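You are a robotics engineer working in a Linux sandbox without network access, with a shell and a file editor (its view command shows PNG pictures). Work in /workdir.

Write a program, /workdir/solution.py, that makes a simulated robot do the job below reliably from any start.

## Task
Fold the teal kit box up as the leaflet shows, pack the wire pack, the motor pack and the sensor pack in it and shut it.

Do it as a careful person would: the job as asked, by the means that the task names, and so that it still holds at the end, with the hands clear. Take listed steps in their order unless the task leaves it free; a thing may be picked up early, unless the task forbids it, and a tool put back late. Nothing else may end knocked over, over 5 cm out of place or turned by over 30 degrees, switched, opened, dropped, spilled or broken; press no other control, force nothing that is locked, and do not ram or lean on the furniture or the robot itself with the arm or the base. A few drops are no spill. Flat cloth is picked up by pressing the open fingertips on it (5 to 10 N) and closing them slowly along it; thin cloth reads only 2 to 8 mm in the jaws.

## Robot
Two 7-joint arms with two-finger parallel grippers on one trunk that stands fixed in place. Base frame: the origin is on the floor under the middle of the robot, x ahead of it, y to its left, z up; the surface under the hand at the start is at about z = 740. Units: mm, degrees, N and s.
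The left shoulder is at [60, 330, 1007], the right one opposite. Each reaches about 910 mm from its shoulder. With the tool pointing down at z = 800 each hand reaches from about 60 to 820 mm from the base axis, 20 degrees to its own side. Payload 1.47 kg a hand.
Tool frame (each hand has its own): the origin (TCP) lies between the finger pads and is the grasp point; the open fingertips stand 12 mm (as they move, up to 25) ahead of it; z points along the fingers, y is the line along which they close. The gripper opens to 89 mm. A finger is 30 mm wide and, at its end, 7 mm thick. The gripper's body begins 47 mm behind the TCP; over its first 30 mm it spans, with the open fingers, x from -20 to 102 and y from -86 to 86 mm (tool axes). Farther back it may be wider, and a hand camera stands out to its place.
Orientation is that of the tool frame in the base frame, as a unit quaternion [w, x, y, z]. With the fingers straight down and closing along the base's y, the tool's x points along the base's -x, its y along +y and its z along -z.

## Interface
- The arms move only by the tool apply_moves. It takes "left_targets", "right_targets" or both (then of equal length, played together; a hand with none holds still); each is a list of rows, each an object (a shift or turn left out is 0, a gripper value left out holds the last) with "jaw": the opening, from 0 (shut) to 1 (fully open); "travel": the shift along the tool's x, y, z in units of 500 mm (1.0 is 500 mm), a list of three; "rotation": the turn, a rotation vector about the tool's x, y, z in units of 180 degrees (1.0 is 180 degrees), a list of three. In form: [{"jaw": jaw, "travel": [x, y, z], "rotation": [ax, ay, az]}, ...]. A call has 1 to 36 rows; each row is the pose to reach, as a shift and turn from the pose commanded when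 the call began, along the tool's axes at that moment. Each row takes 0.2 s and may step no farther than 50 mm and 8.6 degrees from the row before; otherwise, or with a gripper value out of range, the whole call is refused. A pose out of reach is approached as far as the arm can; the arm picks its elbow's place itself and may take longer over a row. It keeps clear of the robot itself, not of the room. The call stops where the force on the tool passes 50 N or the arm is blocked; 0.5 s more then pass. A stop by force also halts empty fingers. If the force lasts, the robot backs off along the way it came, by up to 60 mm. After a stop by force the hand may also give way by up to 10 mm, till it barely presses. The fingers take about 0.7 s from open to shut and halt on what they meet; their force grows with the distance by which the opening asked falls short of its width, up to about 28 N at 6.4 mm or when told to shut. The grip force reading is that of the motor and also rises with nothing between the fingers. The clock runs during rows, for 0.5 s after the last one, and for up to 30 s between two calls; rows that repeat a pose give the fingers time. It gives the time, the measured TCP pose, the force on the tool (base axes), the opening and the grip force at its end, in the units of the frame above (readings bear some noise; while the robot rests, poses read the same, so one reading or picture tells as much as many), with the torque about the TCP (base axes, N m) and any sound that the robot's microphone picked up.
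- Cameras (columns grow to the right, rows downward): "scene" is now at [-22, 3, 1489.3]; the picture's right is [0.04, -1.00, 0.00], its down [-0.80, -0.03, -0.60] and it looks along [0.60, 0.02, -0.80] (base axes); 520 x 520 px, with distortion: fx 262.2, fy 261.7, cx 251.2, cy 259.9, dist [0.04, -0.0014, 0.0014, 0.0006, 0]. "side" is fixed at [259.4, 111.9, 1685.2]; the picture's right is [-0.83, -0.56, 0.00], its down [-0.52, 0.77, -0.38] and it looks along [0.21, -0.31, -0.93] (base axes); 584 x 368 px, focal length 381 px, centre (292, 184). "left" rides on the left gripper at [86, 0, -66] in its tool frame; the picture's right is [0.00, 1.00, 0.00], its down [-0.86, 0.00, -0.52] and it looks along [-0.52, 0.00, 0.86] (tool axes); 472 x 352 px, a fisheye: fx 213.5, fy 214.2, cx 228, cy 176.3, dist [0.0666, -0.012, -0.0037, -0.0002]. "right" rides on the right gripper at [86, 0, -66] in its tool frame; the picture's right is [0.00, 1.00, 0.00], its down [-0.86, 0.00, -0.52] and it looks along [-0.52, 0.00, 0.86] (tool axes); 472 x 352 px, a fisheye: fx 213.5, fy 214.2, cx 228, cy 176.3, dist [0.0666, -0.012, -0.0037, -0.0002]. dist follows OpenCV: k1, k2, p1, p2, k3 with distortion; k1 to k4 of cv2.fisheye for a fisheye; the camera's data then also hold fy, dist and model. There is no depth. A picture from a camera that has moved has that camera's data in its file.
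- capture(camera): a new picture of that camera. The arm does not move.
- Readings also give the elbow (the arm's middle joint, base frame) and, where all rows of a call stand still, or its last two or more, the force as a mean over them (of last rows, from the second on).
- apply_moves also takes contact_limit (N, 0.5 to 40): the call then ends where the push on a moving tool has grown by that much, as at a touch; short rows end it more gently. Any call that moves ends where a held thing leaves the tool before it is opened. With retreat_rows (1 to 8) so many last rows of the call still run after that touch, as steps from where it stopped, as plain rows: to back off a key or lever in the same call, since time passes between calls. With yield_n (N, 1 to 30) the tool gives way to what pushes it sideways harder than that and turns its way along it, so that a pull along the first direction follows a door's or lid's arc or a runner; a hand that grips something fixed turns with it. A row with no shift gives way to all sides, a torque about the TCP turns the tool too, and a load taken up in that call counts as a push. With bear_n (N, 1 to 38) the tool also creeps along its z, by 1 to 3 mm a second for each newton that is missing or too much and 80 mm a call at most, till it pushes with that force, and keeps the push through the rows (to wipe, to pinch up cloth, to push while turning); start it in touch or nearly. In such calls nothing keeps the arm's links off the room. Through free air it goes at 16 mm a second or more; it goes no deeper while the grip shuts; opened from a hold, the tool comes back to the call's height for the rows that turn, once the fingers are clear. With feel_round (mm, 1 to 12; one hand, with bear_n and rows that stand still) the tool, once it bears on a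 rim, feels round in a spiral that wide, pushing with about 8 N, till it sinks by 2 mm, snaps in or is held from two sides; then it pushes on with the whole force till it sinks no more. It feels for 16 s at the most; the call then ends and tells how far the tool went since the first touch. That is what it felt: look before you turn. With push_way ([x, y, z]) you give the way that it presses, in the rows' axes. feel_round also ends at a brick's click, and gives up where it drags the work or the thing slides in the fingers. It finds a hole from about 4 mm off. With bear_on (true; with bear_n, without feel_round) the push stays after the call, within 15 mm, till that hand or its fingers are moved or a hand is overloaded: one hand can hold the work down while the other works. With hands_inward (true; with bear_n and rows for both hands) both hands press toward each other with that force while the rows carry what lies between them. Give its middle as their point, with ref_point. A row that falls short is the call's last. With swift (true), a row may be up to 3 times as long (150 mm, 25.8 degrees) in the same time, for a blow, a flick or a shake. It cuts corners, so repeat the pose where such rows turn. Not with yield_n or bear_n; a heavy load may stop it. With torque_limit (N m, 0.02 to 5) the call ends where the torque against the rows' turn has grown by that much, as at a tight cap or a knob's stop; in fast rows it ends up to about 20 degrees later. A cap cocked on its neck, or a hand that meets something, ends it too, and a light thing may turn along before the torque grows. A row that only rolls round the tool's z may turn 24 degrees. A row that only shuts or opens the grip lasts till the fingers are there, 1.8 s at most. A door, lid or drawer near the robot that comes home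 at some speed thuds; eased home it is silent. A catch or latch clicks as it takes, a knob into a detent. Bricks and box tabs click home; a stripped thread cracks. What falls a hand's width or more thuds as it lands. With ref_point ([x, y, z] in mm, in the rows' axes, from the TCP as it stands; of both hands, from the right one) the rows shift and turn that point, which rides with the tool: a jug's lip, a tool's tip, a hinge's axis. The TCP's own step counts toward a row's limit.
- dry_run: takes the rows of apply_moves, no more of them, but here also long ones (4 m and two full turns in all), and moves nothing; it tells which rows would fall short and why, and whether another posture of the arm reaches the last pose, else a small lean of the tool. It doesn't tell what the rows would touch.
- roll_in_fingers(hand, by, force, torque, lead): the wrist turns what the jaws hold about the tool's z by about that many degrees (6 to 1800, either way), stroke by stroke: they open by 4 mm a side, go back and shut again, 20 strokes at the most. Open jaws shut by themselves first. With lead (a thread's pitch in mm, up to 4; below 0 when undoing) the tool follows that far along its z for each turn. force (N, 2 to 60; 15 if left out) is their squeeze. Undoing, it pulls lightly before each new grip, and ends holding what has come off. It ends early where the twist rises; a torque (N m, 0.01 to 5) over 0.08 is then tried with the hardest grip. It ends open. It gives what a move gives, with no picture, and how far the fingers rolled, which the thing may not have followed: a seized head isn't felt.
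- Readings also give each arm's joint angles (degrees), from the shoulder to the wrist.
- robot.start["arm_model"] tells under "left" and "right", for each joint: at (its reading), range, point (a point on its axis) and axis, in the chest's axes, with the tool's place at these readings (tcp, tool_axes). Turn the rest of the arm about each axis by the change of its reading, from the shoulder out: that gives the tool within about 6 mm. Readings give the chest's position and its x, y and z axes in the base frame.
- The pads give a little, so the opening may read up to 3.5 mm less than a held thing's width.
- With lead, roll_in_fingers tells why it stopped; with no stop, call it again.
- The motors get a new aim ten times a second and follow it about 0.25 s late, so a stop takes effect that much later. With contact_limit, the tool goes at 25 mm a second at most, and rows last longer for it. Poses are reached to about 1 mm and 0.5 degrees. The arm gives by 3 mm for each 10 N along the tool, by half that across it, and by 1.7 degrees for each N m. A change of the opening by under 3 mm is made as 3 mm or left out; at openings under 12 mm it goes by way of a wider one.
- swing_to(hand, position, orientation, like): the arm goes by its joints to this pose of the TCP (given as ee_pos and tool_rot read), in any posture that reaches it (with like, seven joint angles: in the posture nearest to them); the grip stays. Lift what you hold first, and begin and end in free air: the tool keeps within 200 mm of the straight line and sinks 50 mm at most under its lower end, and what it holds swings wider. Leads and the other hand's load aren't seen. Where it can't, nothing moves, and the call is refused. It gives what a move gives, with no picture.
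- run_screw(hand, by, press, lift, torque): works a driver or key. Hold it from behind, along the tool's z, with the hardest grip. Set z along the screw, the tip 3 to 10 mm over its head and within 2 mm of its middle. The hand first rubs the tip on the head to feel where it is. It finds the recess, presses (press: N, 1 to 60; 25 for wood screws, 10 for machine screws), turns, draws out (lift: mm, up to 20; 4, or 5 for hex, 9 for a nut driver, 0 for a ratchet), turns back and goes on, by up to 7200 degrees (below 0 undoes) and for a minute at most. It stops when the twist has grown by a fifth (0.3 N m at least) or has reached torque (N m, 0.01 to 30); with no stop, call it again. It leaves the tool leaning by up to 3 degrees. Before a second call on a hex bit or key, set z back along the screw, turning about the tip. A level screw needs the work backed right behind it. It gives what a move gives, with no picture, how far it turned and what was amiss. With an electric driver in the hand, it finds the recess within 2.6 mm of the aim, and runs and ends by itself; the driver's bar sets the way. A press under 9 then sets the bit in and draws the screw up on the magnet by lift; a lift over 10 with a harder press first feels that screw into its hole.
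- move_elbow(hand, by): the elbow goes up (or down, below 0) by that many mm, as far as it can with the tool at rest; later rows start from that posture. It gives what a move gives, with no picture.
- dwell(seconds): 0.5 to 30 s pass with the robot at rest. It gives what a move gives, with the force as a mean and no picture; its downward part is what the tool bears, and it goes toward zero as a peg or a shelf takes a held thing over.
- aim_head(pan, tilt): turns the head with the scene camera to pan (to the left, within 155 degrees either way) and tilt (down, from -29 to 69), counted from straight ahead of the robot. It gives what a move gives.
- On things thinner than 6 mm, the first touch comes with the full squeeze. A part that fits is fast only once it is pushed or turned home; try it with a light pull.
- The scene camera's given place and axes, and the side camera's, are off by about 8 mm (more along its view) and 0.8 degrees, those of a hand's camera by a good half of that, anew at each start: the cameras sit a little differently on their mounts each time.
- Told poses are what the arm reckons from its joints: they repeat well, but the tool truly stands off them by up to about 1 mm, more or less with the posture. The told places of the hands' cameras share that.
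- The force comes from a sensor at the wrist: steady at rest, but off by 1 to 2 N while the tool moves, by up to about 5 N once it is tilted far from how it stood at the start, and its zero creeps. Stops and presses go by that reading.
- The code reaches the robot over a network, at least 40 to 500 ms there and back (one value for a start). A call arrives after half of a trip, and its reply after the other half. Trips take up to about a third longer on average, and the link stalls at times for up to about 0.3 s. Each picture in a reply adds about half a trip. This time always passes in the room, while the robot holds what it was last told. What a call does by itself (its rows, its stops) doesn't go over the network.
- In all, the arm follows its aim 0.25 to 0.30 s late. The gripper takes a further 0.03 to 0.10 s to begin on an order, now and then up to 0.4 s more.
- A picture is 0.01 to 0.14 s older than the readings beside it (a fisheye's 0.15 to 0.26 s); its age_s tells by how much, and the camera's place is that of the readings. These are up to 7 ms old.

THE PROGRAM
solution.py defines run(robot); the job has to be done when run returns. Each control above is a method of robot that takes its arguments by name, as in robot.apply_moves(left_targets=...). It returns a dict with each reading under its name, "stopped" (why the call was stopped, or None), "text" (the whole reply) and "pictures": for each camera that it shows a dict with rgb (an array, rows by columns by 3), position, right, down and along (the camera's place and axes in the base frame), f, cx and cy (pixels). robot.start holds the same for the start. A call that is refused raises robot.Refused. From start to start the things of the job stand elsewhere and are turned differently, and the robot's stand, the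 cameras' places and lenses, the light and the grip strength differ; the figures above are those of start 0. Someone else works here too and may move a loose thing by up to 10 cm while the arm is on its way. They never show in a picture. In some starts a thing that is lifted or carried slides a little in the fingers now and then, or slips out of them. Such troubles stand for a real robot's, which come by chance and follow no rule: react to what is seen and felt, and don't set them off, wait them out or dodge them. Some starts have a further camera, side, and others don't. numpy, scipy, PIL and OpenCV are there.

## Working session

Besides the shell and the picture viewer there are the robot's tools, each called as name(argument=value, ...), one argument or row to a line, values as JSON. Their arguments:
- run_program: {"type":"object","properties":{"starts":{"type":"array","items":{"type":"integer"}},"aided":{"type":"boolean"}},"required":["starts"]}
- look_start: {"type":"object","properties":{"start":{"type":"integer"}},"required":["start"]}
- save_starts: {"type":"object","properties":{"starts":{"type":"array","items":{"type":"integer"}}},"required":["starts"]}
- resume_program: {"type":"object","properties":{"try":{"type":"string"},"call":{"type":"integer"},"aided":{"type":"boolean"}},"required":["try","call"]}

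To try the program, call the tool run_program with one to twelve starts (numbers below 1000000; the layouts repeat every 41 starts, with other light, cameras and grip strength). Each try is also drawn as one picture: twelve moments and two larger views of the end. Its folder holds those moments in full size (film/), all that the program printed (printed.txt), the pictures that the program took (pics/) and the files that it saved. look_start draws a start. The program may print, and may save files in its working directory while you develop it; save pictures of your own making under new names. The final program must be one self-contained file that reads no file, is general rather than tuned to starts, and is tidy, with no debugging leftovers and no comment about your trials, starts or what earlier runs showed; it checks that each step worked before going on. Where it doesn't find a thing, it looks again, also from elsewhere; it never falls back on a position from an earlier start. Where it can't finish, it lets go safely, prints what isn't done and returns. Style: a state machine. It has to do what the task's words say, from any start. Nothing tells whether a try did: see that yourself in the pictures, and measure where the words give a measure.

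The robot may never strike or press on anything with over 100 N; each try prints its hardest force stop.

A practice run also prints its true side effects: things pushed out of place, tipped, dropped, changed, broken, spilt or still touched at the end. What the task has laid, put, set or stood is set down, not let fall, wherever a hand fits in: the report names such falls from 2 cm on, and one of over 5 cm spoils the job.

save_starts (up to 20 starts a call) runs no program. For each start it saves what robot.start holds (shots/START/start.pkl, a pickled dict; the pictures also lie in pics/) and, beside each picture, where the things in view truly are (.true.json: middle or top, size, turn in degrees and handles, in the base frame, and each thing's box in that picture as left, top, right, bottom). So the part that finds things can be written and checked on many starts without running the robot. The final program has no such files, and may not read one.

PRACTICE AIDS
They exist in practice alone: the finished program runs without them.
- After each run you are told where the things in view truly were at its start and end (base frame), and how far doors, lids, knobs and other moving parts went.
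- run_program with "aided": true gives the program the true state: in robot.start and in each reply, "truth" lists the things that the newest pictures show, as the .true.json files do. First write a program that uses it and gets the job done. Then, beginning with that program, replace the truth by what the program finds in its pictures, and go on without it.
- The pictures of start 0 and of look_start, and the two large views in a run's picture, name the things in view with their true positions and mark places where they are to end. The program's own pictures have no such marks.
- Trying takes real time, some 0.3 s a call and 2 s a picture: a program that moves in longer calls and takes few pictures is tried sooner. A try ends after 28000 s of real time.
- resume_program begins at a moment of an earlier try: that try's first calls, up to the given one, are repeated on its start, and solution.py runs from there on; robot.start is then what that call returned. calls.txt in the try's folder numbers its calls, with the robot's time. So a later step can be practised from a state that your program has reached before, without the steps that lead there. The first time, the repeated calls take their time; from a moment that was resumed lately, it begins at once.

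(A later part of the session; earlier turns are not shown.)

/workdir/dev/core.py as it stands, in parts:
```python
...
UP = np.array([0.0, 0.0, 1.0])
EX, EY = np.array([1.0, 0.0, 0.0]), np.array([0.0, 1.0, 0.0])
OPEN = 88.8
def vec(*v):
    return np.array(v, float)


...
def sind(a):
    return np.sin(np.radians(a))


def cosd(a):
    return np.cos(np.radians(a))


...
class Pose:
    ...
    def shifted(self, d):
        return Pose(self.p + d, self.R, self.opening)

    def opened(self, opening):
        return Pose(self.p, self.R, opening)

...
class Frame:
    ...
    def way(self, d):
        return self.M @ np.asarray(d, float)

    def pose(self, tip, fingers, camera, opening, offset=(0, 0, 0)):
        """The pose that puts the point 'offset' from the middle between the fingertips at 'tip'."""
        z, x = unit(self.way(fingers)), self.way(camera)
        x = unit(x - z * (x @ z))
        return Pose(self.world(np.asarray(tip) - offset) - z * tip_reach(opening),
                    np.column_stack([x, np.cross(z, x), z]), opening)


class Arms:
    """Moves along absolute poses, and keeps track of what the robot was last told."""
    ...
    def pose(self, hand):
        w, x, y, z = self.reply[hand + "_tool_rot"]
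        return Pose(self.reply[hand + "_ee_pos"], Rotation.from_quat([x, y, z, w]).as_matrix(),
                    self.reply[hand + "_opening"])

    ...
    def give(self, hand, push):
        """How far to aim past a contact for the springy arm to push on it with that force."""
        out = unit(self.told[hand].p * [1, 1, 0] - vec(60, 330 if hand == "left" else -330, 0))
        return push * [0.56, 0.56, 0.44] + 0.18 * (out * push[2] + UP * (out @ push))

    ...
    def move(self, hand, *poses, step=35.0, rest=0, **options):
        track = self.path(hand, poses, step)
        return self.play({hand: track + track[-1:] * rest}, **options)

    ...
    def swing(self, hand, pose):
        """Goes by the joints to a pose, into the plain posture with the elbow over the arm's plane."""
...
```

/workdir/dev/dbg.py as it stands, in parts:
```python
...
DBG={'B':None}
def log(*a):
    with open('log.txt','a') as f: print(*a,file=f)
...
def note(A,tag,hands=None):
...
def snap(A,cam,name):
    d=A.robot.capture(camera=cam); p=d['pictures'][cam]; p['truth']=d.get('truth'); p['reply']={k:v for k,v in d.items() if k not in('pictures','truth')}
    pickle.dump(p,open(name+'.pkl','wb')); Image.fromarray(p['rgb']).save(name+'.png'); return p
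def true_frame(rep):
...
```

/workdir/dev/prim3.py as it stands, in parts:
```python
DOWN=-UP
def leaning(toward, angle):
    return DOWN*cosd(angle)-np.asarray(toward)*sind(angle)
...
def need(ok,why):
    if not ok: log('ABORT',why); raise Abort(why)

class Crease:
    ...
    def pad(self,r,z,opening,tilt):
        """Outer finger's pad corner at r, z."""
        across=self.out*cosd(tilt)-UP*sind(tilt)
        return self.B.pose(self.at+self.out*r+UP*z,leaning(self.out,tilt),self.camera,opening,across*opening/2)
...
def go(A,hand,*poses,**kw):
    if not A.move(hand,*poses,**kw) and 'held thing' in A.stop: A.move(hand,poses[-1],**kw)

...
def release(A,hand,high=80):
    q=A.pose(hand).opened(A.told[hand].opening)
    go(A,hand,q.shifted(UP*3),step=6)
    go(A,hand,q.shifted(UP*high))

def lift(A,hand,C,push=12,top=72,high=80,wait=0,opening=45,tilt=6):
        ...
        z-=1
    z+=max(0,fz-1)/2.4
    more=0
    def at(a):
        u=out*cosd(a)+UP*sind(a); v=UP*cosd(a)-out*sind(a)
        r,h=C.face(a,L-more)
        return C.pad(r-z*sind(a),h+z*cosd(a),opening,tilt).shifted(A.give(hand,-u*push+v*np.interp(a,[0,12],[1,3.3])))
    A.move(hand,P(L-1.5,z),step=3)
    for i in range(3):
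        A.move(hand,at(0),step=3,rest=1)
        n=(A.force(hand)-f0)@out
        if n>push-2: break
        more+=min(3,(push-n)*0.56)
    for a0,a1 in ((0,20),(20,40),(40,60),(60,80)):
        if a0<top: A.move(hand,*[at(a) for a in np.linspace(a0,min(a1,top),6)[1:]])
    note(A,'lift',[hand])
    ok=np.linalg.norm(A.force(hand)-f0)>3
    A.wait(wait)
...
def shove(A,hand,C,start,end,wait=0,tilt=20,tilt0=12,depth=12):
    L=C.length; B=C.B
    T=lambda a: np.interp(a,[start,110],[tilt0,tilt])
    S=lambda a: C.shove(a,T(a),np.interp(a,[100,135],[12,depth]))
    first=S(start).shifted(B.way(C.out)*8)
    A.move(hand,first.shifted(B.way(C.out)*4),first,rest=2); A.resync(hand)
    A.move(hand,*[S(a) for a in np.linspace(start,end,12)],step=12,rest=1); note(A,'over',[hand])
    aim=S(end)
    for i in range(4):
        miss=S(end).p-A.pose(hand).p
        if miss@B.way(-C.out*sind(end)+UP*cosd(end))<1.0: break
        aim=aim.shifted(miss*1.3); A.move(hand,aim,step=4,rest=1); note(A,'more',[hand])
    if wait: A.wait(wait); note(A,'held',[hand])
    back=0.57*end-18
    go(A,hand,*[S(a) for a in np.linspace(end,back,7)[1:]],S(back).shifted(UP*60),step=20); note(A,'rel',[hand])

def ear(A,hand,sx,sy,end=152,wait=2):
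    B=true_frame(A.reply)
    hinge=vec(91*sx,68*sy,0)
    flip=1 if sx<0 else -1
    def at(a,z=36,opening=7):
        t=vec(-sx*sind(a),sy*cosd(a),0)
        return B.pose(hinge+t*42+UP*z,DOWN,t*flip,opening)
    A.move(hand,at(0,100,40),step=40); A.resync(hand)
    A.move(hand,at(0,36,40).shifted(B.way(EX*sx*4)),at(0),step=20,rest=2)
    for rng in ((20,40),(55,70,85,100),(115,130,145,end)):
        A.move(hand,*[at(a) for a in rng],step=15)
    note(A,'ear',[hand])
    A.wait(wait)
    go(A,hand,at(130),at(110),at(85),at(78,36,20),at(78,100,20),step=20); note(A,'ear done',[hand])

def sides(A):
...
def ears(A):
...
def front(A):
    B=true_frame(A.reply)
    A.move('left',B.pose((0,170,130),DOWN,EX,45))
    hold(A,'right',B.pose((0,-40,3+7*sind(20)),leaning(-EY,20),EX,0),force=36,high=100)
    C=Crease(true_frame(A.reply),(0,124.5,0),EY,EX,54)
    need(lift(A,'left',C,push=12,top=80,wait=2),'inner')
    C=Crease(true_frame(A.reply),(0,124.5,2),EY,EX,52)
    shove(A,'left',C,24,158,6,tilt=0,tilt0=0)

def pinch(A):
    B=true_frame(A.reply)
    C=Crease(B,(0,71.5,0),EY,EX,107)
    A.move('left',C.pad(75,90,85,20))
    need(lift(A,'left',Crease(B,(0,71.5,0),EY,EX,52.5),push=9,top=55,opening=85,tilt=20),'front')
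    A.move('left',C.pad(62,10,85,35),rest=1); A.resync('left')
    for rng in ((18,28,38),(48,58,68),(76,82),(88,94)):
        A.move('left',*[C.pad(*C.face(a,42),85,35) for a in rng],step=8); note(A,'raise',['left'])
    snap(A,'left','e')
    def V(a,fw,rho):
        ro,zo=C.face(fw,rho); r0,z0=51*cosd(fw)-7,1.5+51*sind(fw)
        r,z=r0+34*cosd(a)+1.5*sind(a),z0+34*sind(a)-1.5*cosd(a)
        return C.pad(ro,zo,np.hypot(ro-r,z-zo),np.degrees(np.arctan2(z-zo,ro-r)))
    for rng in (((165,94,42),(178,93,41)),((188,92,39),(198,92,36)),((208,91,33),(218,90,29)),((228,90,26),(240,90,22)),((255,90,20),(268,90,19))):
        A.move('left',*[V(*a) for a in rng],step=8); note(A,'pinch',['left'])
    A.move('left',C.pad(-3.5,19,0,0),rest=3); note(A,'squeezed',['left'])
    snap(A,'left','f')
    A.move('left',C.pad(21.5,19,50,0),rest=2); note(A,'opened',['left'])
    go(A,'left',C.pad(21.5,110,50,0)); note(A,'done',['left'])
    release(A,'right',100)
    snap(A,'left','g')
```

```bash
/workdir/L | sed -E '/(lift|set|over|held|rel|raise|pinch|squeezed|opened) .* [IW][WT]=/{s/ LBE=[0-9]+//; s/ RBE=[0-9]+//}'
```

```text
/workdir/runs/025_start22
20s hold2 | L(60.9 0.0 2.9) F(-0.4 -0.6 34.0) o0 | box(400 -82 741) y3
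34s lift | R(-78.2 -1.3 50.9) F(-7.2 -3.6 11.4) o47 | box(401 -82 741) y3 RS=72
36s set | R(-127.7 -0.5 36.1) F(0.4 -0.2 0.0) o45 | box(401 -82 741) y3 RS=34
41s over | R(-58.8 -0.3 25.6) F(-6.7 -3.3 7.0) o0 | box(401 -82 741) y3 RS=141 RFE=-13 RBE=-13
42s more | R(-58.0 -0.2 24.5) F(-6.9 -3.6 7.6) o0 | box(401 -82 741) y3 RS=143 RFE=-19 RBE=-19
53s held | R(-57.6 0.0 24.3) F(-5.7 -2.8 5.9) o0 | box(401 -81 741) y3 RS=144 RFE=-22 RBE=-22
55s rel | R(-113.7 0.4 94.1) F(-0.1 0.0 0.0) o0 | box(401 -81 741) y3 RS=86 RFE=-9 RBE=-9
69s hold2 | L(-62.2 0.8 2.6) F(-0.2 -0.3 34.4) o0 | box(401 -81 741) y3 RS=86 RFE=-9 RBE=-9
84s lift | R(82.0 -1.3 49.4) F(6.7 -1.2 7.0) o46 | box(400 -82 741) y3 LS=67 RS=86 RFE=-9 RBE=-9
87s set | R(128.7 -0.5 36.1) F(0.3 -0.1 0.1) o44 | box(400 -82 741) y3 LS=31 RS=86 RFE=-9 RBE=-9
92s over | R(59.9 -0.3 27.4) F(5.4 -1.2 5.6) o0 | box(400 -82 741) y3 LS=138 RS=86 LFE=-6 RFE=-9 LBE=-6 RBE=-9
93s more | R(57.3 0.1 24.5) F(4.8 -2.6 11.4) o0 | box(400 -82 741) y3 LS=144 RS=86 LFE=-18 RFE=-9 LBE=-18 RBE=-9
94s more | R(56.4 -0.3 22.8) F(3.5 -3.3 13.6) o0 | box(400 -82 741) y3 LS=146 RS=86 LFE=-27 RFE=-9 LBE=-27 RBE=-9
105s held | R(54.3 -0.2 19.7) F(3.1 -2.0 8.4) o0 | box(400 -82 741) y3 LS=152 RS=86 LFE=-48 RFE=-9 LBE=-48 RBE=-9
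108s rel | R(110.5 0.2 93.6) F(0.2 -0.1 -0.3) o0 | box(400 -82 741) y3 LS=90 RS=86 LFE=-24 RFE=-9 LBE=-23 RBE=-9
121s hold1 | L(44.5 129.2 2.6) F(-0.0 1.6 20.2) o80 | box(400 -81 741) y3 LS=90 LFE=-23 RFE=-9 LBE=-23 RBE=-9
132s ear | R(-71.9 -31.0 35.9) F(0.5 -0.2 0.1) o8 | box(400 -81 742) y3 LS=90 RS=80 LFE=-23 RFE=-9 RBE=149
139s ear done | R(-50.3 -76.3 99.9) F(0.3 -0.0 -0.5) o20 | box(400 -81 742) y3 LS=90 RS=80 LFE=-23 RFE=-9 RBE=83
153s ear | R(70.4 -31.6 35.4) F(0.1 -0.3 -0.3) o7 | box(400 -81 742) y3 LS=84 RS=80 LFE=-23 RFE=-9 LBE=149 RBE=83
160s ear done | R(48.9 -77.7 99.6) F(0.2 0.3 -0.3) o20 | box(400 -81 742) y3 LS=83 LFE=-23 RFE=-9 LBE=84 RBE=83
   ! stopped in row 3 (left hand): the held thing left the tool; the commanded pose is now the measured one
169s hold1 | R(-1.0 -190.8 2.0) F(-1.8 -0.6 22.6) o80 | box(400 -81 742) y3 LFE=-23 LBE=84 RBE=83
182s ear | L(-70.8 30.2 36.7) F(0.4 -0.0 -0.1) o7 | box(400 -81 742) y3 RS=81 RFE=149 LBE=84 RBE=83
189s ear done | L(-49.8 76.7 100.8) F(-0.0 -0.1 0.0) o20 | box(400 -81 742) y3 RS=80 RFE=83 LBE=84 RBE=83
202s ear | L(71.0 31.9 35.6) F(-0.4 0.0 -0.2) o7 | box(400 -81 742) y3 LS=81 LFE=149 LBE=84 RBE=83
209s ear done | L(49.6 77.6 99.5) F(0.1 -0.3 -0.5) o20 | box(400 -81 742) y3 LS=81 LFE=83 LBE=84 RBE=83
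   ! stopped in row 3 (right hand): the held thing left the tool; the commanded pose is now the measured one
220s hold1 | R(-1.5 -40.0 2.6) F(-1.7 0.3 33.5) o0 | box(400 -81 741) y3 LS=81 RS=80 LFE=83 RFE=83 LBE=84 RBE=83
233s lift | L(-0.1 112.0 53.6) F(1.0 3.8 6.2) o46 | box(400 -82 741) y3 IW=53 WT=30 LS=81 RS=80 LFE=83 RFE=83
238s set | L(0.1 170.5 40.9) F(-0.1 -0.5 -0.3) o45 | box(400 -82 741) y3 IW=27 WT=14 FW=1 LS=81 RS=80 LFE=83 RFE=83
243s over | L(0.4 95.2 19.7) F(1.1 1.7 1.9) o0 | box(400 -82 741) y3 IW=130 WT=31 FW=1 LS=81 RS=80 LFE=83 RFE=83
250s held | L(0.2 95.3 19.4) F(1.1 1.4 1.6) o0 | box(400 -82 741) y3 IW=133 WT=28 LS=81 RS=80 LFE=83 RFE=83
252s rel | L(0.3 148.7 99.6) F(-0.0 -0.1 -0.2) o0 | box(400 -82 741) y3 IW=73 WT=10 LS=81 RS=80 LFE=83 RFE=83
269s lift | L(-0.7 54.3 48.8) F(0.5 1.1 0.5) o85 | box(400 -82 741) y3 IW=120 WT=20 FW=2 LS=81 RS=80 LFE=83 RFE=83
272s set | L(0.2 97.3 42.6) F(-0.1 -0.5 0.2) o85 | box(400 -82 741) y3 IW=85 WT=15 LS=81 RS=80 LFE=83 RFE=83
ABORT front
/workdir/runs/025_start39
20s hold2 | L(60.9 1.2 2.0) F(-1.5 2.3 35.1) o0 | box(399 -76 741) y-5
34s lift | R(-79.4 -1.3 50.9) F(-7.4 -2.6 10.1) o46 | box(400 -76 741) y-5 RS=70
36s set | R(-128.0 -0.7 36.5) F(0.1 -0.1 -0.1) o45 | box(400 -76 741) y-5 RS=32
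41s over | R(-56.8 0.7 22.6) F(-10.3 -5.1 12.6) o0 | box(400 -76 741) y-5 RS=146 RFE=-24 RBE=-24
42s more | R(-55.1 0.6 20.0) F(-10.2 -2.4 10.7) o0 | box(400 -76 741) y-5 RS=151 RFE=-41 RBE=-41
53s held | R(-54.4 0.7 19.5) F(-6.5 -0.3 5.8) o0 | box(401 -76 741) y-5 RS=152 RFE=-50 RBE=-50
55s rel | R(-109.9 -0.1 94.5) F(-0.1 -0.1 0.2) o0 | box(401 -76 741) y-5 RS=91 RFE=-26 RBE=-26
68s hold2 | L(-62.7 1.2 2.2) F(-0.7 -0.8 35.4) o0 | box(400 -76 741) y-5 RS=88 RFE=-26 RBE=-26
84s lift | R(80.9 -1.8 50.0) F(6.2 -1.0 8.2) o46 | box(399 -76 741) y-5 LS=68 RS=88 RFE=-26 RBE=-26
86s set | R(128.7 -0.7 35.9) F(-0.2 0.3 0.3) o45 | box(399 -76 741) y-5 LS=32 RS=88 RFE=-26 RBE=-26
91s over | R(59.3 0.0 25.5) F(4.5 -2.0 10.6) o0 | box(399 -76 741) y-5 LS=141 RS=88 LFE=-11 RFE=-26 LBE=-11 RBE=-26
92s more | R(56.2 0.2 21.4) F(5.4 -3.9 18.0) o0 | box(399 -76 741) y-5 LS=148 RS=88 LFE=-32 RFE=-26 LBE=-32 RBE=-26
94s more | R(52.9 0.3 15.1) F(5.7 -3.0 13.8) o0 | box(399 -76 741) y-5 LS=159 RS=88 LFE=-72 RFE=-26 LBE=-72 RBE=-26
104s held | R(52.5 0.4 14.8) F(5.5 -2.8 13.6) o0 | box(399 -76 741) y-5 LS=160 RS=88 LFE=-76 RFE=-26 LBE=-76 RBE=-26
107s rel | R(108.4 0.1 95.3) F(-0.3 0.3 0.4) o0 | box(399 -76 741) y-5 LS=95 RS=88 LFE=-43 RFE=-26 LBE=-43 RBE=-26
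122s hold2 | L(44.5 128.1 2.1) F(-1.5 0.8 24.6) o80 | box(399 -76 741) y-5 LS=95 LFE=-43 RFE=-26 LBE=-43 RBE=-26
134s ear | R(-71.0 -31.3 36.1) F(0.5 0.1 0.5) o8 | box(399 -76 742) y-5 LS=95 RS=83 LFE=-43 RFE=-26 RBE=150
140s ear done | R(-50.3 -77.7 100.2) F(-0.1 0.2 0.2) o20 | box(399 -76 742) y-5 LS=95 RS=82 LFE=-43 RFE=-26 RBE=84
154s ear | R(70.5 -29.6 36.6) F(-2.7 0.3 0.4) o6 | box(398 -74 741) y-5 LS=83 RS=82 LFE=-43 RFE=-26 LBE=151 RBE=84
161s ear done | R(49.8 -76.4 100.4) F(-0.2 -0.0 -0.1) o20 | box(398 -74 742) y-5 LS=83 LFE=-43 RFE=-26 LBE=85 RBE=84
   ! stopped in row 3 (left hand): the held thing left the tool; the commanded pose is now the measured one
171s hold1 | R(-0.5 -190.0 2.4) F(0.0 -1.2 21.4) o79 | box(398 -73 741) y-5 LFE=-43 LBE=85 RBE=84
184s ear | L(-71.2 30.0 36.6) F(0.9 0.2 0.4) o7 | box(398 -73 742) y-5 RS=84 RFE=151 LBE=85 RBE=84
190s ear done | L(-49.9 76.0 100.4) F(-0.0 0.2 -0.3) o20 | box(398 -73 742) y-5 RS=83 RFE=85 LBE=85 RBE=84
204s ear | L(70.6 30.7 34.8) F(-0.3 0.1 -0.2) o8 | box(398 -74 742) y-5 BW=-1 LS=84 LFE=-13 LBE=85 RBE=84
210s ear done | L(49.7 77.4 100.3) F(-0.1 -0.1 -0.2) o20 | box(398 -74 742) y-5 BW=-1 LS=84 LFE=-13 LBE=85 RBE=84
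   ! stopped in row 3 (right hand): the held thing left the tool; the commanded pose is now the measured one
222s hold1 | R(-1.4 -40.4 3.0) F(-3.1 -0.7 34.7) o0 | box(398 -73 741) y-5 LS=84 RS=83 LFE=-13 RFE=85 LBE=85 RBE=84
236s lift | L(0.2 111.7 55.5) F(0.5 5.1 8.4) o47 | box(399 -74 741) y-5 IW=17 WT=63 LS=84 RS=83 LFE=-13 RFE=85
241s set | L(-0.0 169.5 41.6) F(0.5 0.2 0.3) o46 | box(399 -74 741) y-5 IW=6 WT=33 FW=1 LS=84 RS=83 LFE=-13 RFE=85
246s over | L(0.3 95.5 20.9) F(0.3 2.5 1.8) o0 | box(399 -74 741) y-5 IW=14 WT=139 FW=2 LS=84 RS=83 LFE=-13 RFE=90
247s more | L(0.4 95.2 19.1) F(0.3 2.5 2.1) o0 | box(399 -74 741) y-5 IW=13 WT=141 LS=84 RS=83 LFE=-13 RFE=91 LBE=85 RBE=84
253s held | L(0.5 95.0 19.1) F(0.4 2.3 1.7) o0 | box(399 -74 741) y-5 IW=12 WT=142 LS=84 RS=83 LFE=-13 RFE=91
256s rel | L(-0.0 149.3 101.1) F(0.1 0.0 -0.7) o0 | box(399 -74 741) y-5 IW=6 WT=84 FW=1 LS=84 RS=83 LFE=-13 RFE=85
270s lift | L(0.1 61.0 56.1) F(2.0 6.1 3.2) o86 | box(399 -74 741) y-5 IW=6 WT=84 FW=53 LS=84 RS=83 LFE=-25 RFE=85
272s set | L(-0.3 98.1 43.2) F(1.6 0.0 0.6) o85 | box(399 -74 741) y-5 IW=6 WT=84 FW=23 LS=84 RS=83 LFE=-22 RFE=85
276s raise | L(-0.5 70.7 50.4) F(2.2 2.1 0.3) o85 | box(399 -74 741) y-5 IW=6 WT=84 FW=41 LS=84 RS=83 LFE=-22 RFE=85
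277s raise | L(-0.5 54.6 63.6) F(1.9 3.4 -0.9) o86 | box(399 -74 741) y-5 IW=6 WT=84 FW=66 LS=84 RS=83 LFE=-31 RFE=85
278s raise | L(-0.6 45.2 67.1) F(3.3 4.3 -0.9) o86 | box(399 -74 741) y-5 IW=5 WT=80 FW=79 LS=82 RS=83 LFE=-39 RFE=94
279s raise | L(-0.2 40.7 68.4) F(1.1 9.6 1.8) o87 | box(399 -74 742) y-5 IW=5 WT=78 FW=84 LS=81 RS=84 LFE=-40 RFE=99
281s pinch | L(1.0 51.6 50.9) F(2.1 5.4 2.6) o46 | box(400 -76 742) y-6 TILT1 IW=6 WT=86 FW=86 BW=1 LS=78 RS=88 LFE=-38 RFE=95
282s pinch | L(1.2 52.2 44.8) F(-0.0 7.9 7.0) o43 | box(400 -76 742) y-6 TILT1 IW=9 WT=95 FW=86 LS=79 RS=90 LFE=-38 RFE=91
283s pinch | L(1.4 54.5 38.8) F(-0.8 4.3 9.9) o38 | box(400 -76 742) y-6 TILT1 IW=26 WT=93 FW=86 LS=79 RS=90 LFE=-38 RFE=89
284s pinch | L(1.7 57.4 30.0) F(-0.1 3.0 8.3) o28 | box(400 -76 743) y-6 TILT1 IW=43 WT=98 FW=88 BW=1 LS=77 RS=90 LFE=-38 RFE=90
286s pinch | L(2.1 62.5 27.6) F(-2.4 2.8 12.5) o23 | box(400 -76 743) y-6 TILT1 IW=63 WT=96 FW=90 BW=2 LS=76 RS=90 LFE=-38 RFE=90
287s squeezed | L(2.0 62.3 26.4) F(-0.2 -2.0 10.6) o19 | box(400 -75 743) y-6 TILT1 IW=65 WT=95 FW=89 BW=1 LS=77 RS=90 LFE=-38 RFE=90
289s opened | L(-0.2 67.4 19.7) F(0.5 -1.2 1.9) o50 | box(400 -75 742) y-6 TILT1 IW=51 WT=98 FW=88 BW=1 LS=78 RS=90 LFE=-38 RFE=90
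290s done | L(-0.4 68.0 110.4) F(0.2 0.1 0.2) o50 | box(400 -75 741) y-6 IW=31 WT=81 FW=50 LS=83 RS=90 LFE=-23 RFE=88 LBE=85 RBE=84
```

```bash
cd /workdir/dev; python3 - <<'E'
s=open('prim3.py').read()
s=s.replace("hinge=vec(91*sx,68*sy,0)","hinge=vec(87*sx,68*sy,0)")
s=s.replace("    for i in range(3):\n        A.move(hand,at(0),step=3,rest=1)","    for i in range(6):\n        A.move(hand,at(0),step=3,rest=1)")
s=s.replace("Crease(B,(0,71.5,0),EY,EX,52.5),push=9","Crease(B,(0,71.5,0),EY,EX,59),push=9")
s=s.replace("need(lift(A,'left',C,push=12,top=80,wait=2),'inner')","need(lift(A,'left',C,push=DBG['push'],top=80,wait=2),'inner')")
s=s.replace("        if miss@B.way(-C.out*sind(end)+UP*cosd(end))<1.0: break\n        aim=aim.shifted(miss*1.3)","        if miss@B.way(-C.out*sind(end)+UP*cosd(end))<1.5: break\n        aim=aim.shifted(miss*0.8)")
s=s.replace("    A.move(hand,*[S(a) for a in np.linspace(start,end,12)],step=12,rest=1)","    A.move(hand,*[S(a) for a in np.linspace(start,end,12)],step=12,rest=4)").replace("aim,step=4,rest=1)","aim,step=4,rest=4)")
s=s.replace("r0+34*cosd(a)+1.5*sind(a),z0+34*sind(a)","r0+32*cosd(a)+1.5*sind(a),z0+32*sind(a)")
a=s.index("    for rng in (((165,94,42)"); b=s.index("    snap(A,'left','f')")
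s=s[:a]+'''    for rng in (((165,94,42),(178,93,41)),((188,92,38),(198,92,35)),((208,91,31),(218,90,27)),((228,90,23),(240,90,19))):
        A.move('left',*[V(*a) for a in rng],step=8); note(A,'pinch',['left'])
    A.move('left',C.pad(1.5,20.5,18,10),C.pad(0,21,10,8),C.pad(-3.5,22,0,5),rest=3); note(A,'squeezed',['left'])
    for z in (18,14,10):
        A.move('left',C.pad(-3.5,z,0,0),step=3,rest=1); note(A,'down',['left'])
'''+s[b:]
open('prim3.py','w').write(s)
E
cat > e11.py <<'E'
def run(robot):
    A=Arms(robot); B=true_frame(A.reply)
    DBG['ends']=(148,148); DBG['push']=17 if B.yaw>0 else 10
    A.swing('left',B.pose((0,200,250),DOWN,EY,0))
    A.swing('right',B.pose((-60,-160,200),DOWN,-EY,OPEN))
    try:
        sides(A); ears(A); front(A); pinch(A)
    except Abort: pass
E
cat core.py dbg.py prim3.py e11.py > ../solution.py; python3 -m py_compile ../solution.py
cat > /workdir/L <<'E'
#!/bin/bash
n=$(ls /workdir/runs | tail -1 | cut -c1-3); for d in /workdir/runs/${n}_*; do echo $d; tail -${1:-100} $d/log.txt | sed -E '/ [IW][WT]=/{s/ LBE=[0-9]+//; s/ RBE=[0-9]+//}; s/; the commanded pose.*//; /held thing left/d'; done
E
```

```text
(no output)
```

run_program(
  starts=[22,39],
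  aided=true,
)

```text
start 22: the program ran to its end; ended at 307 s after 155 calls; force stops 0; side effects: none; picture: runs/026_start22/film.png
truly, at the start (base frame, mm): teal kit box middle [400.0, -81.0, 741.0], turned -177.0 degrees; wire pack middle [312.0, 132.0, 749.0], turned -173.0 degrees; teal kit box inside top [400.0, -83.0, 743.0], turned -177.0 degrees; motor pack middle [325.0, 207.0, 751.0], turned -143.0 degrees; sensor pack middle [463.0, 208.0, 749.0], turned 122.0 degrees; teal kit box back wall middle [405.0, -179.0, 741.0], turned to -0.0 degrees (shut 90.0, open 0.0); teal kit box left back ear middle [517.0, -173.0, 741.0], turned to 0.0 degrees (shut 90.0, open 0.0); teal kit box left side middle [512.0, -76.0, 741.0], turned to -0.0 degrees (shut 90.0, open 0.0); box leaflet middle [683.0, -178.0, 873.0], turned -90.0 degrees; teal kit box lid middle [409.0, -271.0, 741.0], turned to -0.0 degrees (shut 90.0, open 0.0); teal kit box front wall middle [395.0, 16.0, 741.0], turned to -0.0 degrees (shut 90.0, open 0.0); teal kit box left lid wing middle [511.0, -269.0, 741.0], turned to 0.0 degrees (shut 90.0, open 0.0); teal kit box right back ear middle [293.0, -184.0, 741.0], turned to 0.0 degrees (shut 90.0, open 0.0); teal kit box right side middle [288.0, -87.0, 741.0], turned to -0.0 degrees (shut 90.0, open 0.0); teal kit box left front ear middle [507.0, 21.0, 741.0], turned to -0.0 degrees (shut 90.0, open 0.0); teal kit box wall top middle [394.0, 45.0, 741.0], turned to -0.0 degrees (shut 90.0, open 0.0)
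truly, at the end (base frame, mm): teal kit box middle [401.0, -88.0, 741.0], turned -177.0 degrees; wire pack middle [312.0, 132.0, 749.0], turned -173.0 degrees; teal kit box inside top [401.0, -89.0, 743.0], turned -177.0 degrees; motor pack middle [325.0, 207.0, 751.0], turned -143.0 degrees; sensor pack middle [463.0, 208.0, 749.0], turned 122.0 degrees; teal kit box inner wall middle [396.0, -7.0, 793.0], turned to 89.2 degrees (shut 90.0, open 0.0); teal kit box wall top middle [395.0, 17.0, 784.0], turned to 26.9 degrees (shut 90.0, open 0.0); teal kit box front wall middle [396.0, 0.0, 761.0], turned to 50.7 degrees (shut 90.0, open 0.0); teal kit box right back ear middle [345.0, -163.0, 769.0], turned to 82.7 degrees (shut 90.0, open 0.0); teal kit box left back ear middle [465.0, -156.0, 769.0], turned to 81.7 degrees (shut 90.0, open 0.0); teal kit box left front ear middle [456.0, -13.0, 769.0], turned to 84.2 degrees (shut 90.0, open 0.0); teal kit box right front ear middle [337.0, -20.0, 769.0], turned to 83.9 degrees (shut 90.0, open 0.0); teal kit box back wall middle [407.0, -185.0, 742.0], turned to 0.0 degrees (shut 90.0, open 0.0); teal kit box right side middle [313.0, -93.0, 767.0], turned to 85.9 degrees (shut 90.0, open 0.0); teal kit box left side middle [489.0, -82.0, 767.0], turned to 86.2 degrees (shut 90.0, open 0.0); teal kit box lid middle [412.0, -277.0, 742.0], turned to -0.0 degrees (shut 90.0, open 0.0)
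truly, parts that move: teal kit box back wall turns from 90 (shut) to 0 (open) degrees: -0 at the start, -0.5 to 0.3 on the way, 0 at the end; teal kit box left back ear turns from 90 (shut) to 0 (open) degrees: 0 at the start, -22.5 to 146.5 on the way, 81.7 at the end; teal kit box left side turns from 90 (shut) to 0 (open) degrees: -0 at the start, -0 to 144.3 on the way, 86.2 at the end; teal kit box lid turns from 90 (shut) to 0 (open) degrees: -0 at the start, -0.1 to 0.1 on the way, -0 at the end; teal kit box front wall turns from 90 (shut) to 0 (open) degrees: -0 at the start, -0.2 to 90.5 on the way, 50.7 at the end; teal kit box left lid wing turns from 90 (shut) to 0 (open) degrees: 0 at the start, 0 to 0.1 on the way, 0.1 at the end; teal kit box right back ear turns from 90 (shut) to 0 (open) degrees: 0 at the start, -21.2 to 148 on the way, 82.7 at the end; teal kit box right side turns from 90 (shut) to 0 (open) degrees: -0 at the start, -0 to 143.8 on the way, 85.9 at the end

start 39: the program ran to its end; ended at 305 s after 155 calls; force stops 0; side effects: none; picture: runs/026_start39/film.png
truly, at the start (base frame, mm): teal kit box middle [399.0, -75.0, 741.0], turned 175.0 degrees; wire pack middle [346.0, 294.0, 749.0], turned -11.0 degrees; teal kit box inside top [399.0, -77.0, 743.0], turned 175.0 degrees; motor pack middle [376.0, 188.0, 751.0], turned 136.0 degrees; sensor pack middle [465.0, 246.0, 749.0], turned -94.0 degrees; ceiling light key middle [789.0, 150.0, 1100.0], slid to -0.0 (shut 0.0, open 2.0); teal kit box back wall middle [391.0, -172.0, 741.0], turned to -0.0 degrees (shut 90.0, open 0.0); teal kit box left back ear middle [503.0, -181.0, 741.0], turned to 0.0 degrees (shut 90.0, open 0.0); teal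 kit box left side middle [511.0, -85.0, 741.0], turned to -0.0 degrees (shut 90.0, open 0.0); box leaflet middle [684.0, -129.0, 873.0], turned -92.0 degrees; teal kit box lid middle [383.0, -264.0, 741.0], turned to -0.0 degrees (shut 90.0, open 0.0); teal kit box left lid wing middle [484.0, -276.0, 741.0], turned to 0.0 degrees (shut 90.0, open 0.0); door lever middle [822.0, 561.0, 1021.0], turned to -0.0 degrees (shut 0.0, open 40.0); teal kit box front wall middle [407.0, 22.0, 741.0], turned to -0.0 degrees (shut 90.0, open 0.0); teal kit box left front ear middle [519.0, 12.0, 741.0], turned to -0.0 degrees (shut 90.0, open 0.0); teal kit box right back ear middle [279.0, -162.0, 741.0], turned to 0.0 degrees (shut 90.0, open 0.0)
truly, at the end (base frame, mm): teal kit box middle [400.0, -80.0, 741.0], turned 175.0 degrees; wire pack middle [346.0, 294.0, 749.0], turned -11.0 degrees; teal kit box inside top [400.0, -81.0, 743.0], turned 175.0 degrees; motor pack middle [376.0, 188.0, 751.0], turned 136.0 degrees; sensor pack middle [465.0, 246.0, 749.0], turned -94.0 degrees; teal kit box inner wall middle [407.0, -5.0, 794.0], turned to 30.7 degrees (shut 90.0, open 0.0); teal kit box wall top middle [410.0, 21.0, 784.0], turned to 81.1 degrees (shut 90.0, open 0.0); teal kit box front wall middle [408.0, 8.0, 761.0], turned to 50.8 degrees (shut 90.0, open 0.0); teal kit box right back ear middle [334.0, -146.0, 769.0], turned to 82.0 degrees (shut 90.0, open 0.0); teal kit box left back ear middle [453.0, -157.0, 769.0], turned to 82.9 degrees (shut 90.0, open 0.0); teal kit box right front ear middle [348.0, -3.0, 769.0], turned to 84.7 degrees (shut 90.0, open 0.0); teal kit box left front ear middle [465.0, -14.0, 769.0], turned to 84.7 degrees (shut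 90.0, open 0.0); teal kit box back wall middle [391.0, -176.0, 742.0], turned to 0.0 degrees (shut 90.0, open 0.0); teal kit box right side middle [313.0, -71.0, 767.0], turned to 86.8 degrees (shut 90.0, open 0.0); teal kit box left side middle [488.0, -88.0, 767.0], turned to 86.8 degrees (shut 90.0, open 0.0); teal kit box lid middle [382.0, -268.0, 742.0], turned to -0.0 degrees (shut 90.0, open 0.0)
truly, parts that move: ceiling light key slides from 0 (shut) to 2 (open) mm: -0 at the start, -0 to -0 on the way, -0 at the end; teal kit box back wall turns from 90 (shut) to 0 (open) degrees: -0 at the start, -0.5 to 0.4 on the way, 0 at the end; teal kit box left back ear turns from 90 (shut) to 0 (open) degrees: 0 at the start, -24.3 to 145.9 on the way, 82.9 at the end; teal kit box left side turns from 90 (shut) to 0 (open) degrees: -0 at the start, -0 to 144.9 on the way, 86.8 at the end; teal kit box lid turns from 90 (shut) to 0 (open) degrees: -0 at the start, -0.1 to 0.1 on the way, -0 at the end; teal kit box left lid wing turns from 90 (shut) to 0 (open) degrees: 0 at the start, 0 to 0.1 on the way, 0.1 at the end; door lever turns from 0 (shut) to 40 (open) degrees: -0 at the start, -0 to -0 on the way, -0 at the end; teal kit box front wall turns from 90 (shut) to 0 (open) degrees: -0 at the start, -0.1 to 90.2 on the way, 50.8 at the end
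```

```bash
/workdir/L | grep -v "hold[0-9]" | cut -c1-150
```

```text
/workdir/runs/026_start22
34s lift | R(-80.2 -1.3 50.6) F(-7.3 -2.0 9.5) o46 | box(401 -82 741) y3 RS=69
37s set | R(-128.2 -0.3 36.3) F(0.4 -0.2 -0.3) o45 | box(401 -82 741) y3 RS=32
42s over | R(-57.8 1.0 24.5) F(-6.9 -1.6 7.2) o0 | box(401 -82 741) y3 RS=143 RFE=-19 RBE=-19
53s held | R(-57.4 1.0 24.3) F(-5.6 -0.7 5.5) o0 | box(401 -82 741) y3 RS=144 RFE=-21 RBE=-21
56s rel | R(-110.8 0.4 93.7) F(0.1 -0.2 -0.2) o0 | box(401 -82 741) y3 RS=85 RFE=-9 RBE=-9
84s lift | R(81.1 -1.8 49.7) F(6.9 -1.1 7.0) o46 | box(400 -82 741) y3 LS=68 RS=85 RFE=-9 RBE=-9
87s set | R(127.4 -0.7 36.0) F(0.3 -0.1 0.1) o44 | box(400 -82 741) y3 LS=32 RS=85 RFE=-9 RBE=-9
92s over | R(60.3 0.1 27.5) F(5.3 0.2 4.3) o0 | box(400 -82 741) y3 LS=138 RS=85 LFE=-7 RFE=-9 LBE=-7 RBE=-9
94s more | R(58.3 0.0 25.1) F(5.6 -0.2 7.3) o0 | box(400 -82 741) y3 LS=142 RS=85 LFE=-16 RFE=-9 LBE=-16 RBE=-9
96s more | R(57.8 0.0 24.6) F(5.2 -1.7 8.2) o0 | box(400 -82 741) y3 LS=143 RS=85 LFE=-18 RFE=-9 LBE=-18 RBE=-9
107s held | R(57.5 0.1 23.8) F(4.8 -1.4 7.1) o0 | box(400 -82 741) y3 LS=144 RS=85 LFE=-23 RFE=-9 LBE=-22 RBE=-9
110s rel | R(111.1 0.7 93.5) F(0.5 -0.1 0.0) o0 | box(400 -82 741) y3 LS=86 RS=85 LFE=-9 RFE=-9 LBE=-9 RBE=-9
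136s ear | R(-67.8 -30.2 35.4) F(0.7 0.5 -0.7) o7 | box(400 -82 742) y3 LS=86 RS=82 LFE=-9 RFE=-9 LBE=-9 RBE=148
143s ear done | R(-47.2 -76.6 99.4) F(0.2 -0.0 -0.3) o20 | box(400 -82 742) y3 LS=86 RS=82 LFE=-9 RFE=-9 LBE=-9 RBE=83
156s ear | R(66.7 -30.6 35.8) F(0.0 0.2 -0.3) o7 | box(400 -82 742) y3 LS=83 RS=82 LFE=-9 RFE=-9 LBE=146 RBE=83
163s ear done | R(45.1 -76.7 99.6) F(0.4 -0.1 -0.3) o20 | box(400 -82 742) y3 LS=82 LFE=-9 RFE=-9 LBE=82 RBE=83
186s ear | L(-67.6 30.8 35.9) F(0.1 0.2 -0.4) o7 | box(400 -82 742) y3 RS=82 RFE=147 LBE=82 RBE=83
193s ear done | L(-45.9 76.3 100.0) F(-0.1 -0.1 -0.2) o20 | box(400 -82 742) y3 RS=82 RFE=82 LBE=82 RBE=83
206s ear | L(67.1 29.4 35.6) F(-0.2 -0.6 0.3) o8 | box(400 -82 742) y3 LS=81 LFE=147 LBE=82 RBE=83
212s ear done | L(45.1 75.8 99.9) F(-0.1 -0.2 -0.6) o20 | box(400 -82 742) y3 LS=81 LFE=81 LBE=82 RBE=83
239s lift | L(0.1 111.6 51.0) F(0.7 4.0 9.9) o46 | box(400 -84 741) y3 IW=75 WT=7 LS=81 RS=82 LFE=81 RFE=82
245s set | L(-0.3 169.7 41.2) F(-0.1 -0.3 -0.1) o45 | box(400 -84 741) y3 IW=40 WT=1 FW=1 LS=81 RS=82 LFE=81 RFE=82
250s over | L(0.4 95.2 21.5) F(-0.1 0.9 1.3) o0 | box(400 -84 741) y3 IW=148 WT=9 LS=81 RS=82 LFE=81 RFE=82
252s more | L(0.5 95.1 20.6) F(1.0 -0.2 2.1) o0 | box(400 -84 741) y3 IW=148 WT=9 LS=81 RS=82 LFE=81 RFE=82
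259s held | L(0.3 95.2 20.4) F(0.9 0.1 2.0) o0 | box(400 -84 741) y3 IW=149 WT=8 LS=81 RS=82 LFE=81 RFE=82
261s rel | L(1.0 149.0 101.6) F(0.1 -0.1 -0.4) o0 | box(400 -84 741) y3 IW=88 LS=81 RS=82 LFE=81 RFE=82
276s lift | L(0.5 64.9 62.9) F(-0.7 6.7 4.0) o87 | box(401 -84 741) y3 IW=88 WT=2 FW=52 LS=81 RS=82 LFE=81 RFE=82
278s set | L(0.2 103.8 46.9) F(0.1 -0.2 0.0) o85 | box(401 -84 741) y3 IW=88 WT=2 FW=23 LS=81 RS=82 LFE=81 RFE=82
282s raise | L(0.6 70.5 50.0) F(0.5 0.8 -1.3) o85 | box(401 -84 741) y3 IW=88 WT=1 FW=42 LS=81 RS=82 LFE=81 RFE=82
283s raise | L(0.4 54.1 63.3) F(-1.0 2.9 -1.2) o85 | box(401 -84 741) y3 IW=88 WT=1 FW=66 LS=80 RS=81 LFE=84 RFE=84
284s raise | L(0.3 44.9 66.3) F(-0.9 3.3 0.1) o85 | box(401 -84 741) y3 IW=88 WT=1 FW=79 LS=80 RS=81 LFE=87 RFE=87
285s raise | L(0.6 36.5 67.2) F(-1.4 3.3 0.0) o86 | box(401 -84 741) y3 IW=88 WT=1 FW=90 LS=80 RS=81 LFE=90 RFE=90
289s pinch | L(0.3 50.8 49.3) F(0.7 0.7 1.0) o43 | box(401 -89 741) y3 IW=99 WT=2 FW=85 LS=80 RS=81 LFE=88 RFE=88
291s pinch | L(0.5 50.6 41.4) F(0.3 -2.5 2.5) o41 | box(401 -89 741) y3 IW=109 WT=3 FW=89 LS=82 RS=82 LFE=89 RFE=89
292s pinch | L(0.3 52.0 35.6) F(-0.7 -3.9 7.0) o36 | box(401 -89 741) y3 IW=116 WT=7 FW=90 LS=83 RS=83 LFE=90 RFE=90
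294s pinch | L(0.6 53.7 32.2) F(-1.7 -5.6 12.9) o30 | box(401 -89 741) y3 IW=118 WT=15 FW=90 LS=84 RS=84 LFE=90 RFE=90
296s squeezed | L(0.9 58.7 28.9) F(-0.3 -11.3 8.8) o23 | box(401 -88 741) y3 IW=120 WT=30 FW=90 LS=86 RS=86 LFE=90 RFE=90
298s down | L(0.9 63.7 23.9) F(-1.2 -1.9 12.4) o12 | box(401 -88 741) y3 IW=124 WT=49 FW=90 LS=87 RS=87 LFE=90 RFE=90
299s down | L(1.2 65.1 23.0) F(-3.3 2.0 19.4) o9 | box(401 -88 741) y3 IW=122 WT=58 FW=90 LS=88 RS=88 LFE=90 RFE=90
300s down | L(1.1 65.1 22.9) F(-5.0 4.1 25.0) o9 | box(401 -88 741) y3 IW=120 WT=59 FW=90 LS=88 RS=88 LFE=90 RFE=90
302s opened | L(-0.4 68.0 18.3) F(0.7 -1.5 -0.2) o51 | box(401 -88 741) y3 IW=115 WT=37 FW=89 LS=88 RS=88 LFE=90 RFE=90
304s done | L(0.3 67.2 108.4) F(0.2 0.1 -0.2) o50 | box(401 -88 741) y3 IW=89 WT=27 FW=51 LS=86 RS=86 LFE=84 RFE=84
/workdir/runs/026_start39
34s lift | R(-79.4 -1.3 50.9) F(-7.4 -2.6 10.1) o46 | box(400 -76 741) y-5 RS=70
36s set | R(-128.0 -0.7 36.5) F(0.1 -0.1 -0.1) o45 | box(400 -76 741) y-5 RS=32
42s over | R(-58.4 0.8 24.7) F(-6.2 -2.9 7.6) o0 | box(400 -76 741) y-5 RS=143 RFE=-18 RBE=-18
43s more | R(-57.1 0.6 23.8) F(-7.5 -1.4 6.8) o0 | box(400 -76 741) y-5 RS=145 RFE=-23 RBE=-23
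54s held | R(-56.8 0.7 23.8) F(-6.6 -0.9 5.5) o0 | box(401 -76 741) y-5 RS=145 RFE=-24 RBE=-24
56s rel | R(-112.0 0.0 94.3) F(0.0 -0.1 -0.2) o0 | box(401 -76 741) y-5 RS=86 RFE=-11 RBE=-11
84s lift | R(81.9 -0.7 49.7) F(6.6 -1.3 7.4) o46 | box(399 -76 741) y-5 LS=67 RS=86 RFE=-11 RBE=-11
87s set | R(128.9 0.1 36.0) F(-0.2 0.3 0.3) o45 | box(399 -76 741) y-5 LS=31 RS=86 RFE=-11 RBE=-11
92s over | R(60.1 -0.2 27.3) F(5.0 -1.6 5.0) o0 | box(399 -76 741) y-5 LS=139 RS=86 LFE=-8 RFE=-11 LBE=-8 RBE=-11
94s more | R(58.3 -0.1 25.1) F(4.6 -1.6 7.9) o0 | box(399 -76 741) y-5 LS=142 RS=86 LFE=-16 RFE=-11 LBE=-16 RBE=-11
96s more | R(57.5 -0.2 24.3) F(3.7 -2.2 9.9) o0 | box(399 -76 741) y-5 LS=144 RS=86 LFE=-20 RFE=-11 LBE=-20 RBE=-11
106s held | R(57.2 0.1 23.7) F(4.0 -2.1 7.9) o0 | box(399 -76 741) y-5 LS=145 RS=86 LFE=-24 RFE=-11 LBE=-24 RBE=-11
109s rel | R(111.1 0.0 93.1) F(-0.3 0.4 0.1) o0 | box(399 -76 741) y-5 LS=86 RS=86 LFE=-10 RFE=-11 LBE=-10 RBE=-11
135s ear | R(-66.2 -31.6 36.3) F(0.3 -0.6 0.2) o6 | box(398 -75 742) y-5 LS=86 RS=85 LFE=-10 RFE=-11 LBE=-10 RBE=147
142s ear done | R(-45.6 -76.9 100.7) F(-0.2 0.3 0.0) o20 | box(398 -75 742) y-5 LS=86 RS=84 LFE=-10 RFE=-11 LBE=-10 RBE=82
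156s ear | R(66.3 -31.1 35.3) F(0.5 1.0 -1.0) o7 | box(398 -75 742) y-5 LS=84 RS=84 LFE=-10 RFE=-11 LBE=146 RBE=82
163s ear done | R(45.2 -76.9 100.4) F(-0.1 0.3 0.1) o20 | box(398 -75 742) y-5 LS=83 LFE=-10 RFE=-11 LBE=83 RBE=82
186s ear | L(-67.4 30.6 35.1) F(0.5 0.5 0.1) o8 | box(399 -77 742) y-5 RS=83 RFE=147 LBE=83 RBE=82
193s ear done | L(-46.3 76.7 100.5) F(0.2 -0.1 -0.3) o20 | box(399 -77 742) y-5 RS=82 RFE=81 LBE=83 RBE=82
206s ear | L(66.8 30.3 36.1) F(0.1 -0.2 -0.7) o7 | box(399 -77 742) y-5 LS=83 LFE=147 LBE=83 RBE=82
213s ear done | L(45.2 76.4 101.1) F(0.1 -0.1 0.0) o20 | box(399 -77 742) y-5 LS=82 LFE=82 LBE=83 RBE=82
238s lift | L(-0.3 111.5 55.3) F(-1.4 4.6 7.7) o46 | box(399 -78 741) y-5 IW=15 WT=65 LS=82 RS=82 LFE=82 RFE=81
243s set | L(-0.4 170.3 41.3) F(0.6 0.3 0.1) o45 | box(399 -78 741) y-5 IW=4 WT=34 LS=82 RS=82 LFE=82 RFE=81
249s over | L(0.2 95.1 20.1) F(0.6 1.9 1.8) o0 | box(399 -78 741) y-5 IW=12 WT=142 LS=82 RS=82 LFE=90 RFE=90
255s held | L(0.2 95.2 20.0) F(1.2 1.7 1.7) o0 | box(399 -78 741) y-5 IW=11 WT=142 LS=82 RS=82 LFE=90 RFE=90
258s rel | L(-0.5 149.1 100.0) F(0.1 0.3 -0.2) o0 | box(399 -78 741) y-5 IW=4 WT=84 FW=1 LS=82 RS=82 LFE=82 RFE=81
274s lift | L(0.5 60.5 58.2) F(1.1 5.4 3.1) o86 | box(399 -78 741) y-5 IW=4 WT=84 FW=54 LS=82 RS=82 LFE=82 RFE=82
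276s set | L(-0.8 104.3 46.1) F(1.6 0.2 0.7) o85 | box(399 -78 741) y-5 IW=4 WT=84 FW=24 LS=82 RS=82 LFE=82 RFE=81
280s raise | L(0.0 71.0 50.1) F(1.4 1.8 -0.1) o85 | box(399 -78 741) y-5 IW=4 WT=84 FW=40 LS=82 RS=82 LFE=82 RFE=81
281s raise | L(0.0 54.9 63.6) F(2.5 2.1 -2.3) o86 | box(399 -78 741) y-5 IW=4 WT=84 FW=66 LS=81 RS=81 LFE=84 RFE=84
282s raise | L(-0.0 45.0 67.1) F(1.4 3.2 -1.3) o86 | box(399 -78 741) y-5 IW=4 WT=75 FW=79 LS=81 RS=81 LFE=93 RFE=94
283s raise | L(0.2 37.2 68.2) F(0.5 4.3 0.4) o86 | box(399 -78 741) y-5 IW=4 WT=70 FW=90 LS=83 RS=82 LFE=105 RFE=105
287s pinch | L(1.4 51.2 51.0) F(2.4 1.7 0.6) o43 | box(399 -80 741) y-5 IW=4 WT=82 FW=89 LS=88 RS=88 LFE=95 RFE=95
289s pinch | L(-0.3 51.9 40.5) F(1.1 1.6 2.3) o40 | box(399 -80 741) y-5 IW=8 WT=96 FW=90 LS=90 RS=90 LFE=92 RFE=93
290s pinch | L(-0.1 54.1 34.5) F(-0.2 1.0 6.5) o36 | box(399 -80 741) y-5 IW=20 WT=98 FW=90 LS=90 RS=90 LFE=92 RFE=92
293s pinch | L(0.2 58.5 28.2) F(1.9 -0.8 0.5) o26 | box(399 -80 741) y-5 IW=42 WT=98 FW=90 LS=90 RS=90 LFE=90 RFE=90
295s squeezed | L(0.7 62.4 27.1) F(-2.6 -4.4 9.1) o19 | box(399 -80 741) y-5 IW=59 WT=99 FW=90 LS=90 RS=90 LFE=90 RFE=90
296s down | L(0.5 62.8 27.9) F(-7.0 -0.9 19.4) o19 | box(399 -80 741) y-5 IW=59 WT=99 FW=90 LS=90 RS=90 LFE=90 RFE=90
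298s down | L(0.6 62.8 27.8) F(-10.2 2.2 28.4) o18 | box(400 -80 741) y-5 IW=60 WT=98 FW=90 LS=90 RS=90 LFE=90 RFE=90
299s down | L(0.8 62.8 27.8) F(-11.9 4.5 34.2) o18 | box(400 -80 741) y-5 IW=60 WT=98 FW=90 LS=90 RS=90 LFE=90 RFE=90
300s opened | L(0.2 67.3 19.0) F(-0.5 -1.7 0.7) o51 | box(400 -80 741) y-5 IW=50 WT=97 FW=89 LS=90 RS=90 LFE=90 RFE=90
302s done | L(-0.4 68.9 109.6) F(0.3 0.4 0.2) o50 | box(400 -80 741) y-5 IW=31 WT=81 FW=51 LS=87 RS=87 LFE=85 RFE=85
```

```bash
cd /workdir; awk '$2>286 && $2<297' runs/026_start39/calls.txt; cd dev; cat > e12.py <<'E'
def run(robot):
    A=Arms(robot); B=true_frame(A.reply)
    A.told['right']=A.told['right'].opened(0)
    q=B.pose((0,-40,3+7*sind(20)),leaning(-EY,20),EX,0)
    A.move('right',q.shifted(A.give('right',DOWN*33)),step=4,rest=1)
    C=Crease(B,(0,71.5,0),EY,EX,107)
    W=lambda t,o,d=31: C.pad(1.5-d*sind(t),53-d*cosd(t),o,t)
    note(A,'start')
    A.move('left',W(-4,34,27),W(-13,31,29),step=5); note(A,'tilted',['left'])
    A.move('left',W(-13,26),rest=1); note(A,'touch',['left'])
    for k in range(2):
        for t,o in ((-11,23),(-9,20),(-7,17),(-5,14),(-3,11)):
            A.move('left',W(t,o).opened(0),rest=1); note(A,'roll%d'%t,['left'])
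        if A.reply['left_opening']<12.5: break
        A.move('left',W(-13,27),rest=1); note(A,'again',['left'])
    A.move('left',W(-8,14).opened(0),rest=1); note(A,'back',['left'])
    snap(A,'left','f')
    A.move('left',C.pad(21.5,22,50,0),rest=2); note(A,'opened',['left'])
    go(A,'left',C.pad(21.5,110,50,0)); note(A,'done',['left'])
    release(A,'right',100)
    snap(A,'left','g')
E
cat core.py dbg.py prim3.py e12.py > ../solution.py; python3 -m py_compile ../solution.py
```

```text
141 287.2 s apply_moves
142 288.8 s apply_moves
143 289.9 s apply_moves
144 291.6 s apply_moves
145 293.3 s apply_moves
146 295.2 s apply_moves
147 296.4 s apply_moves
```

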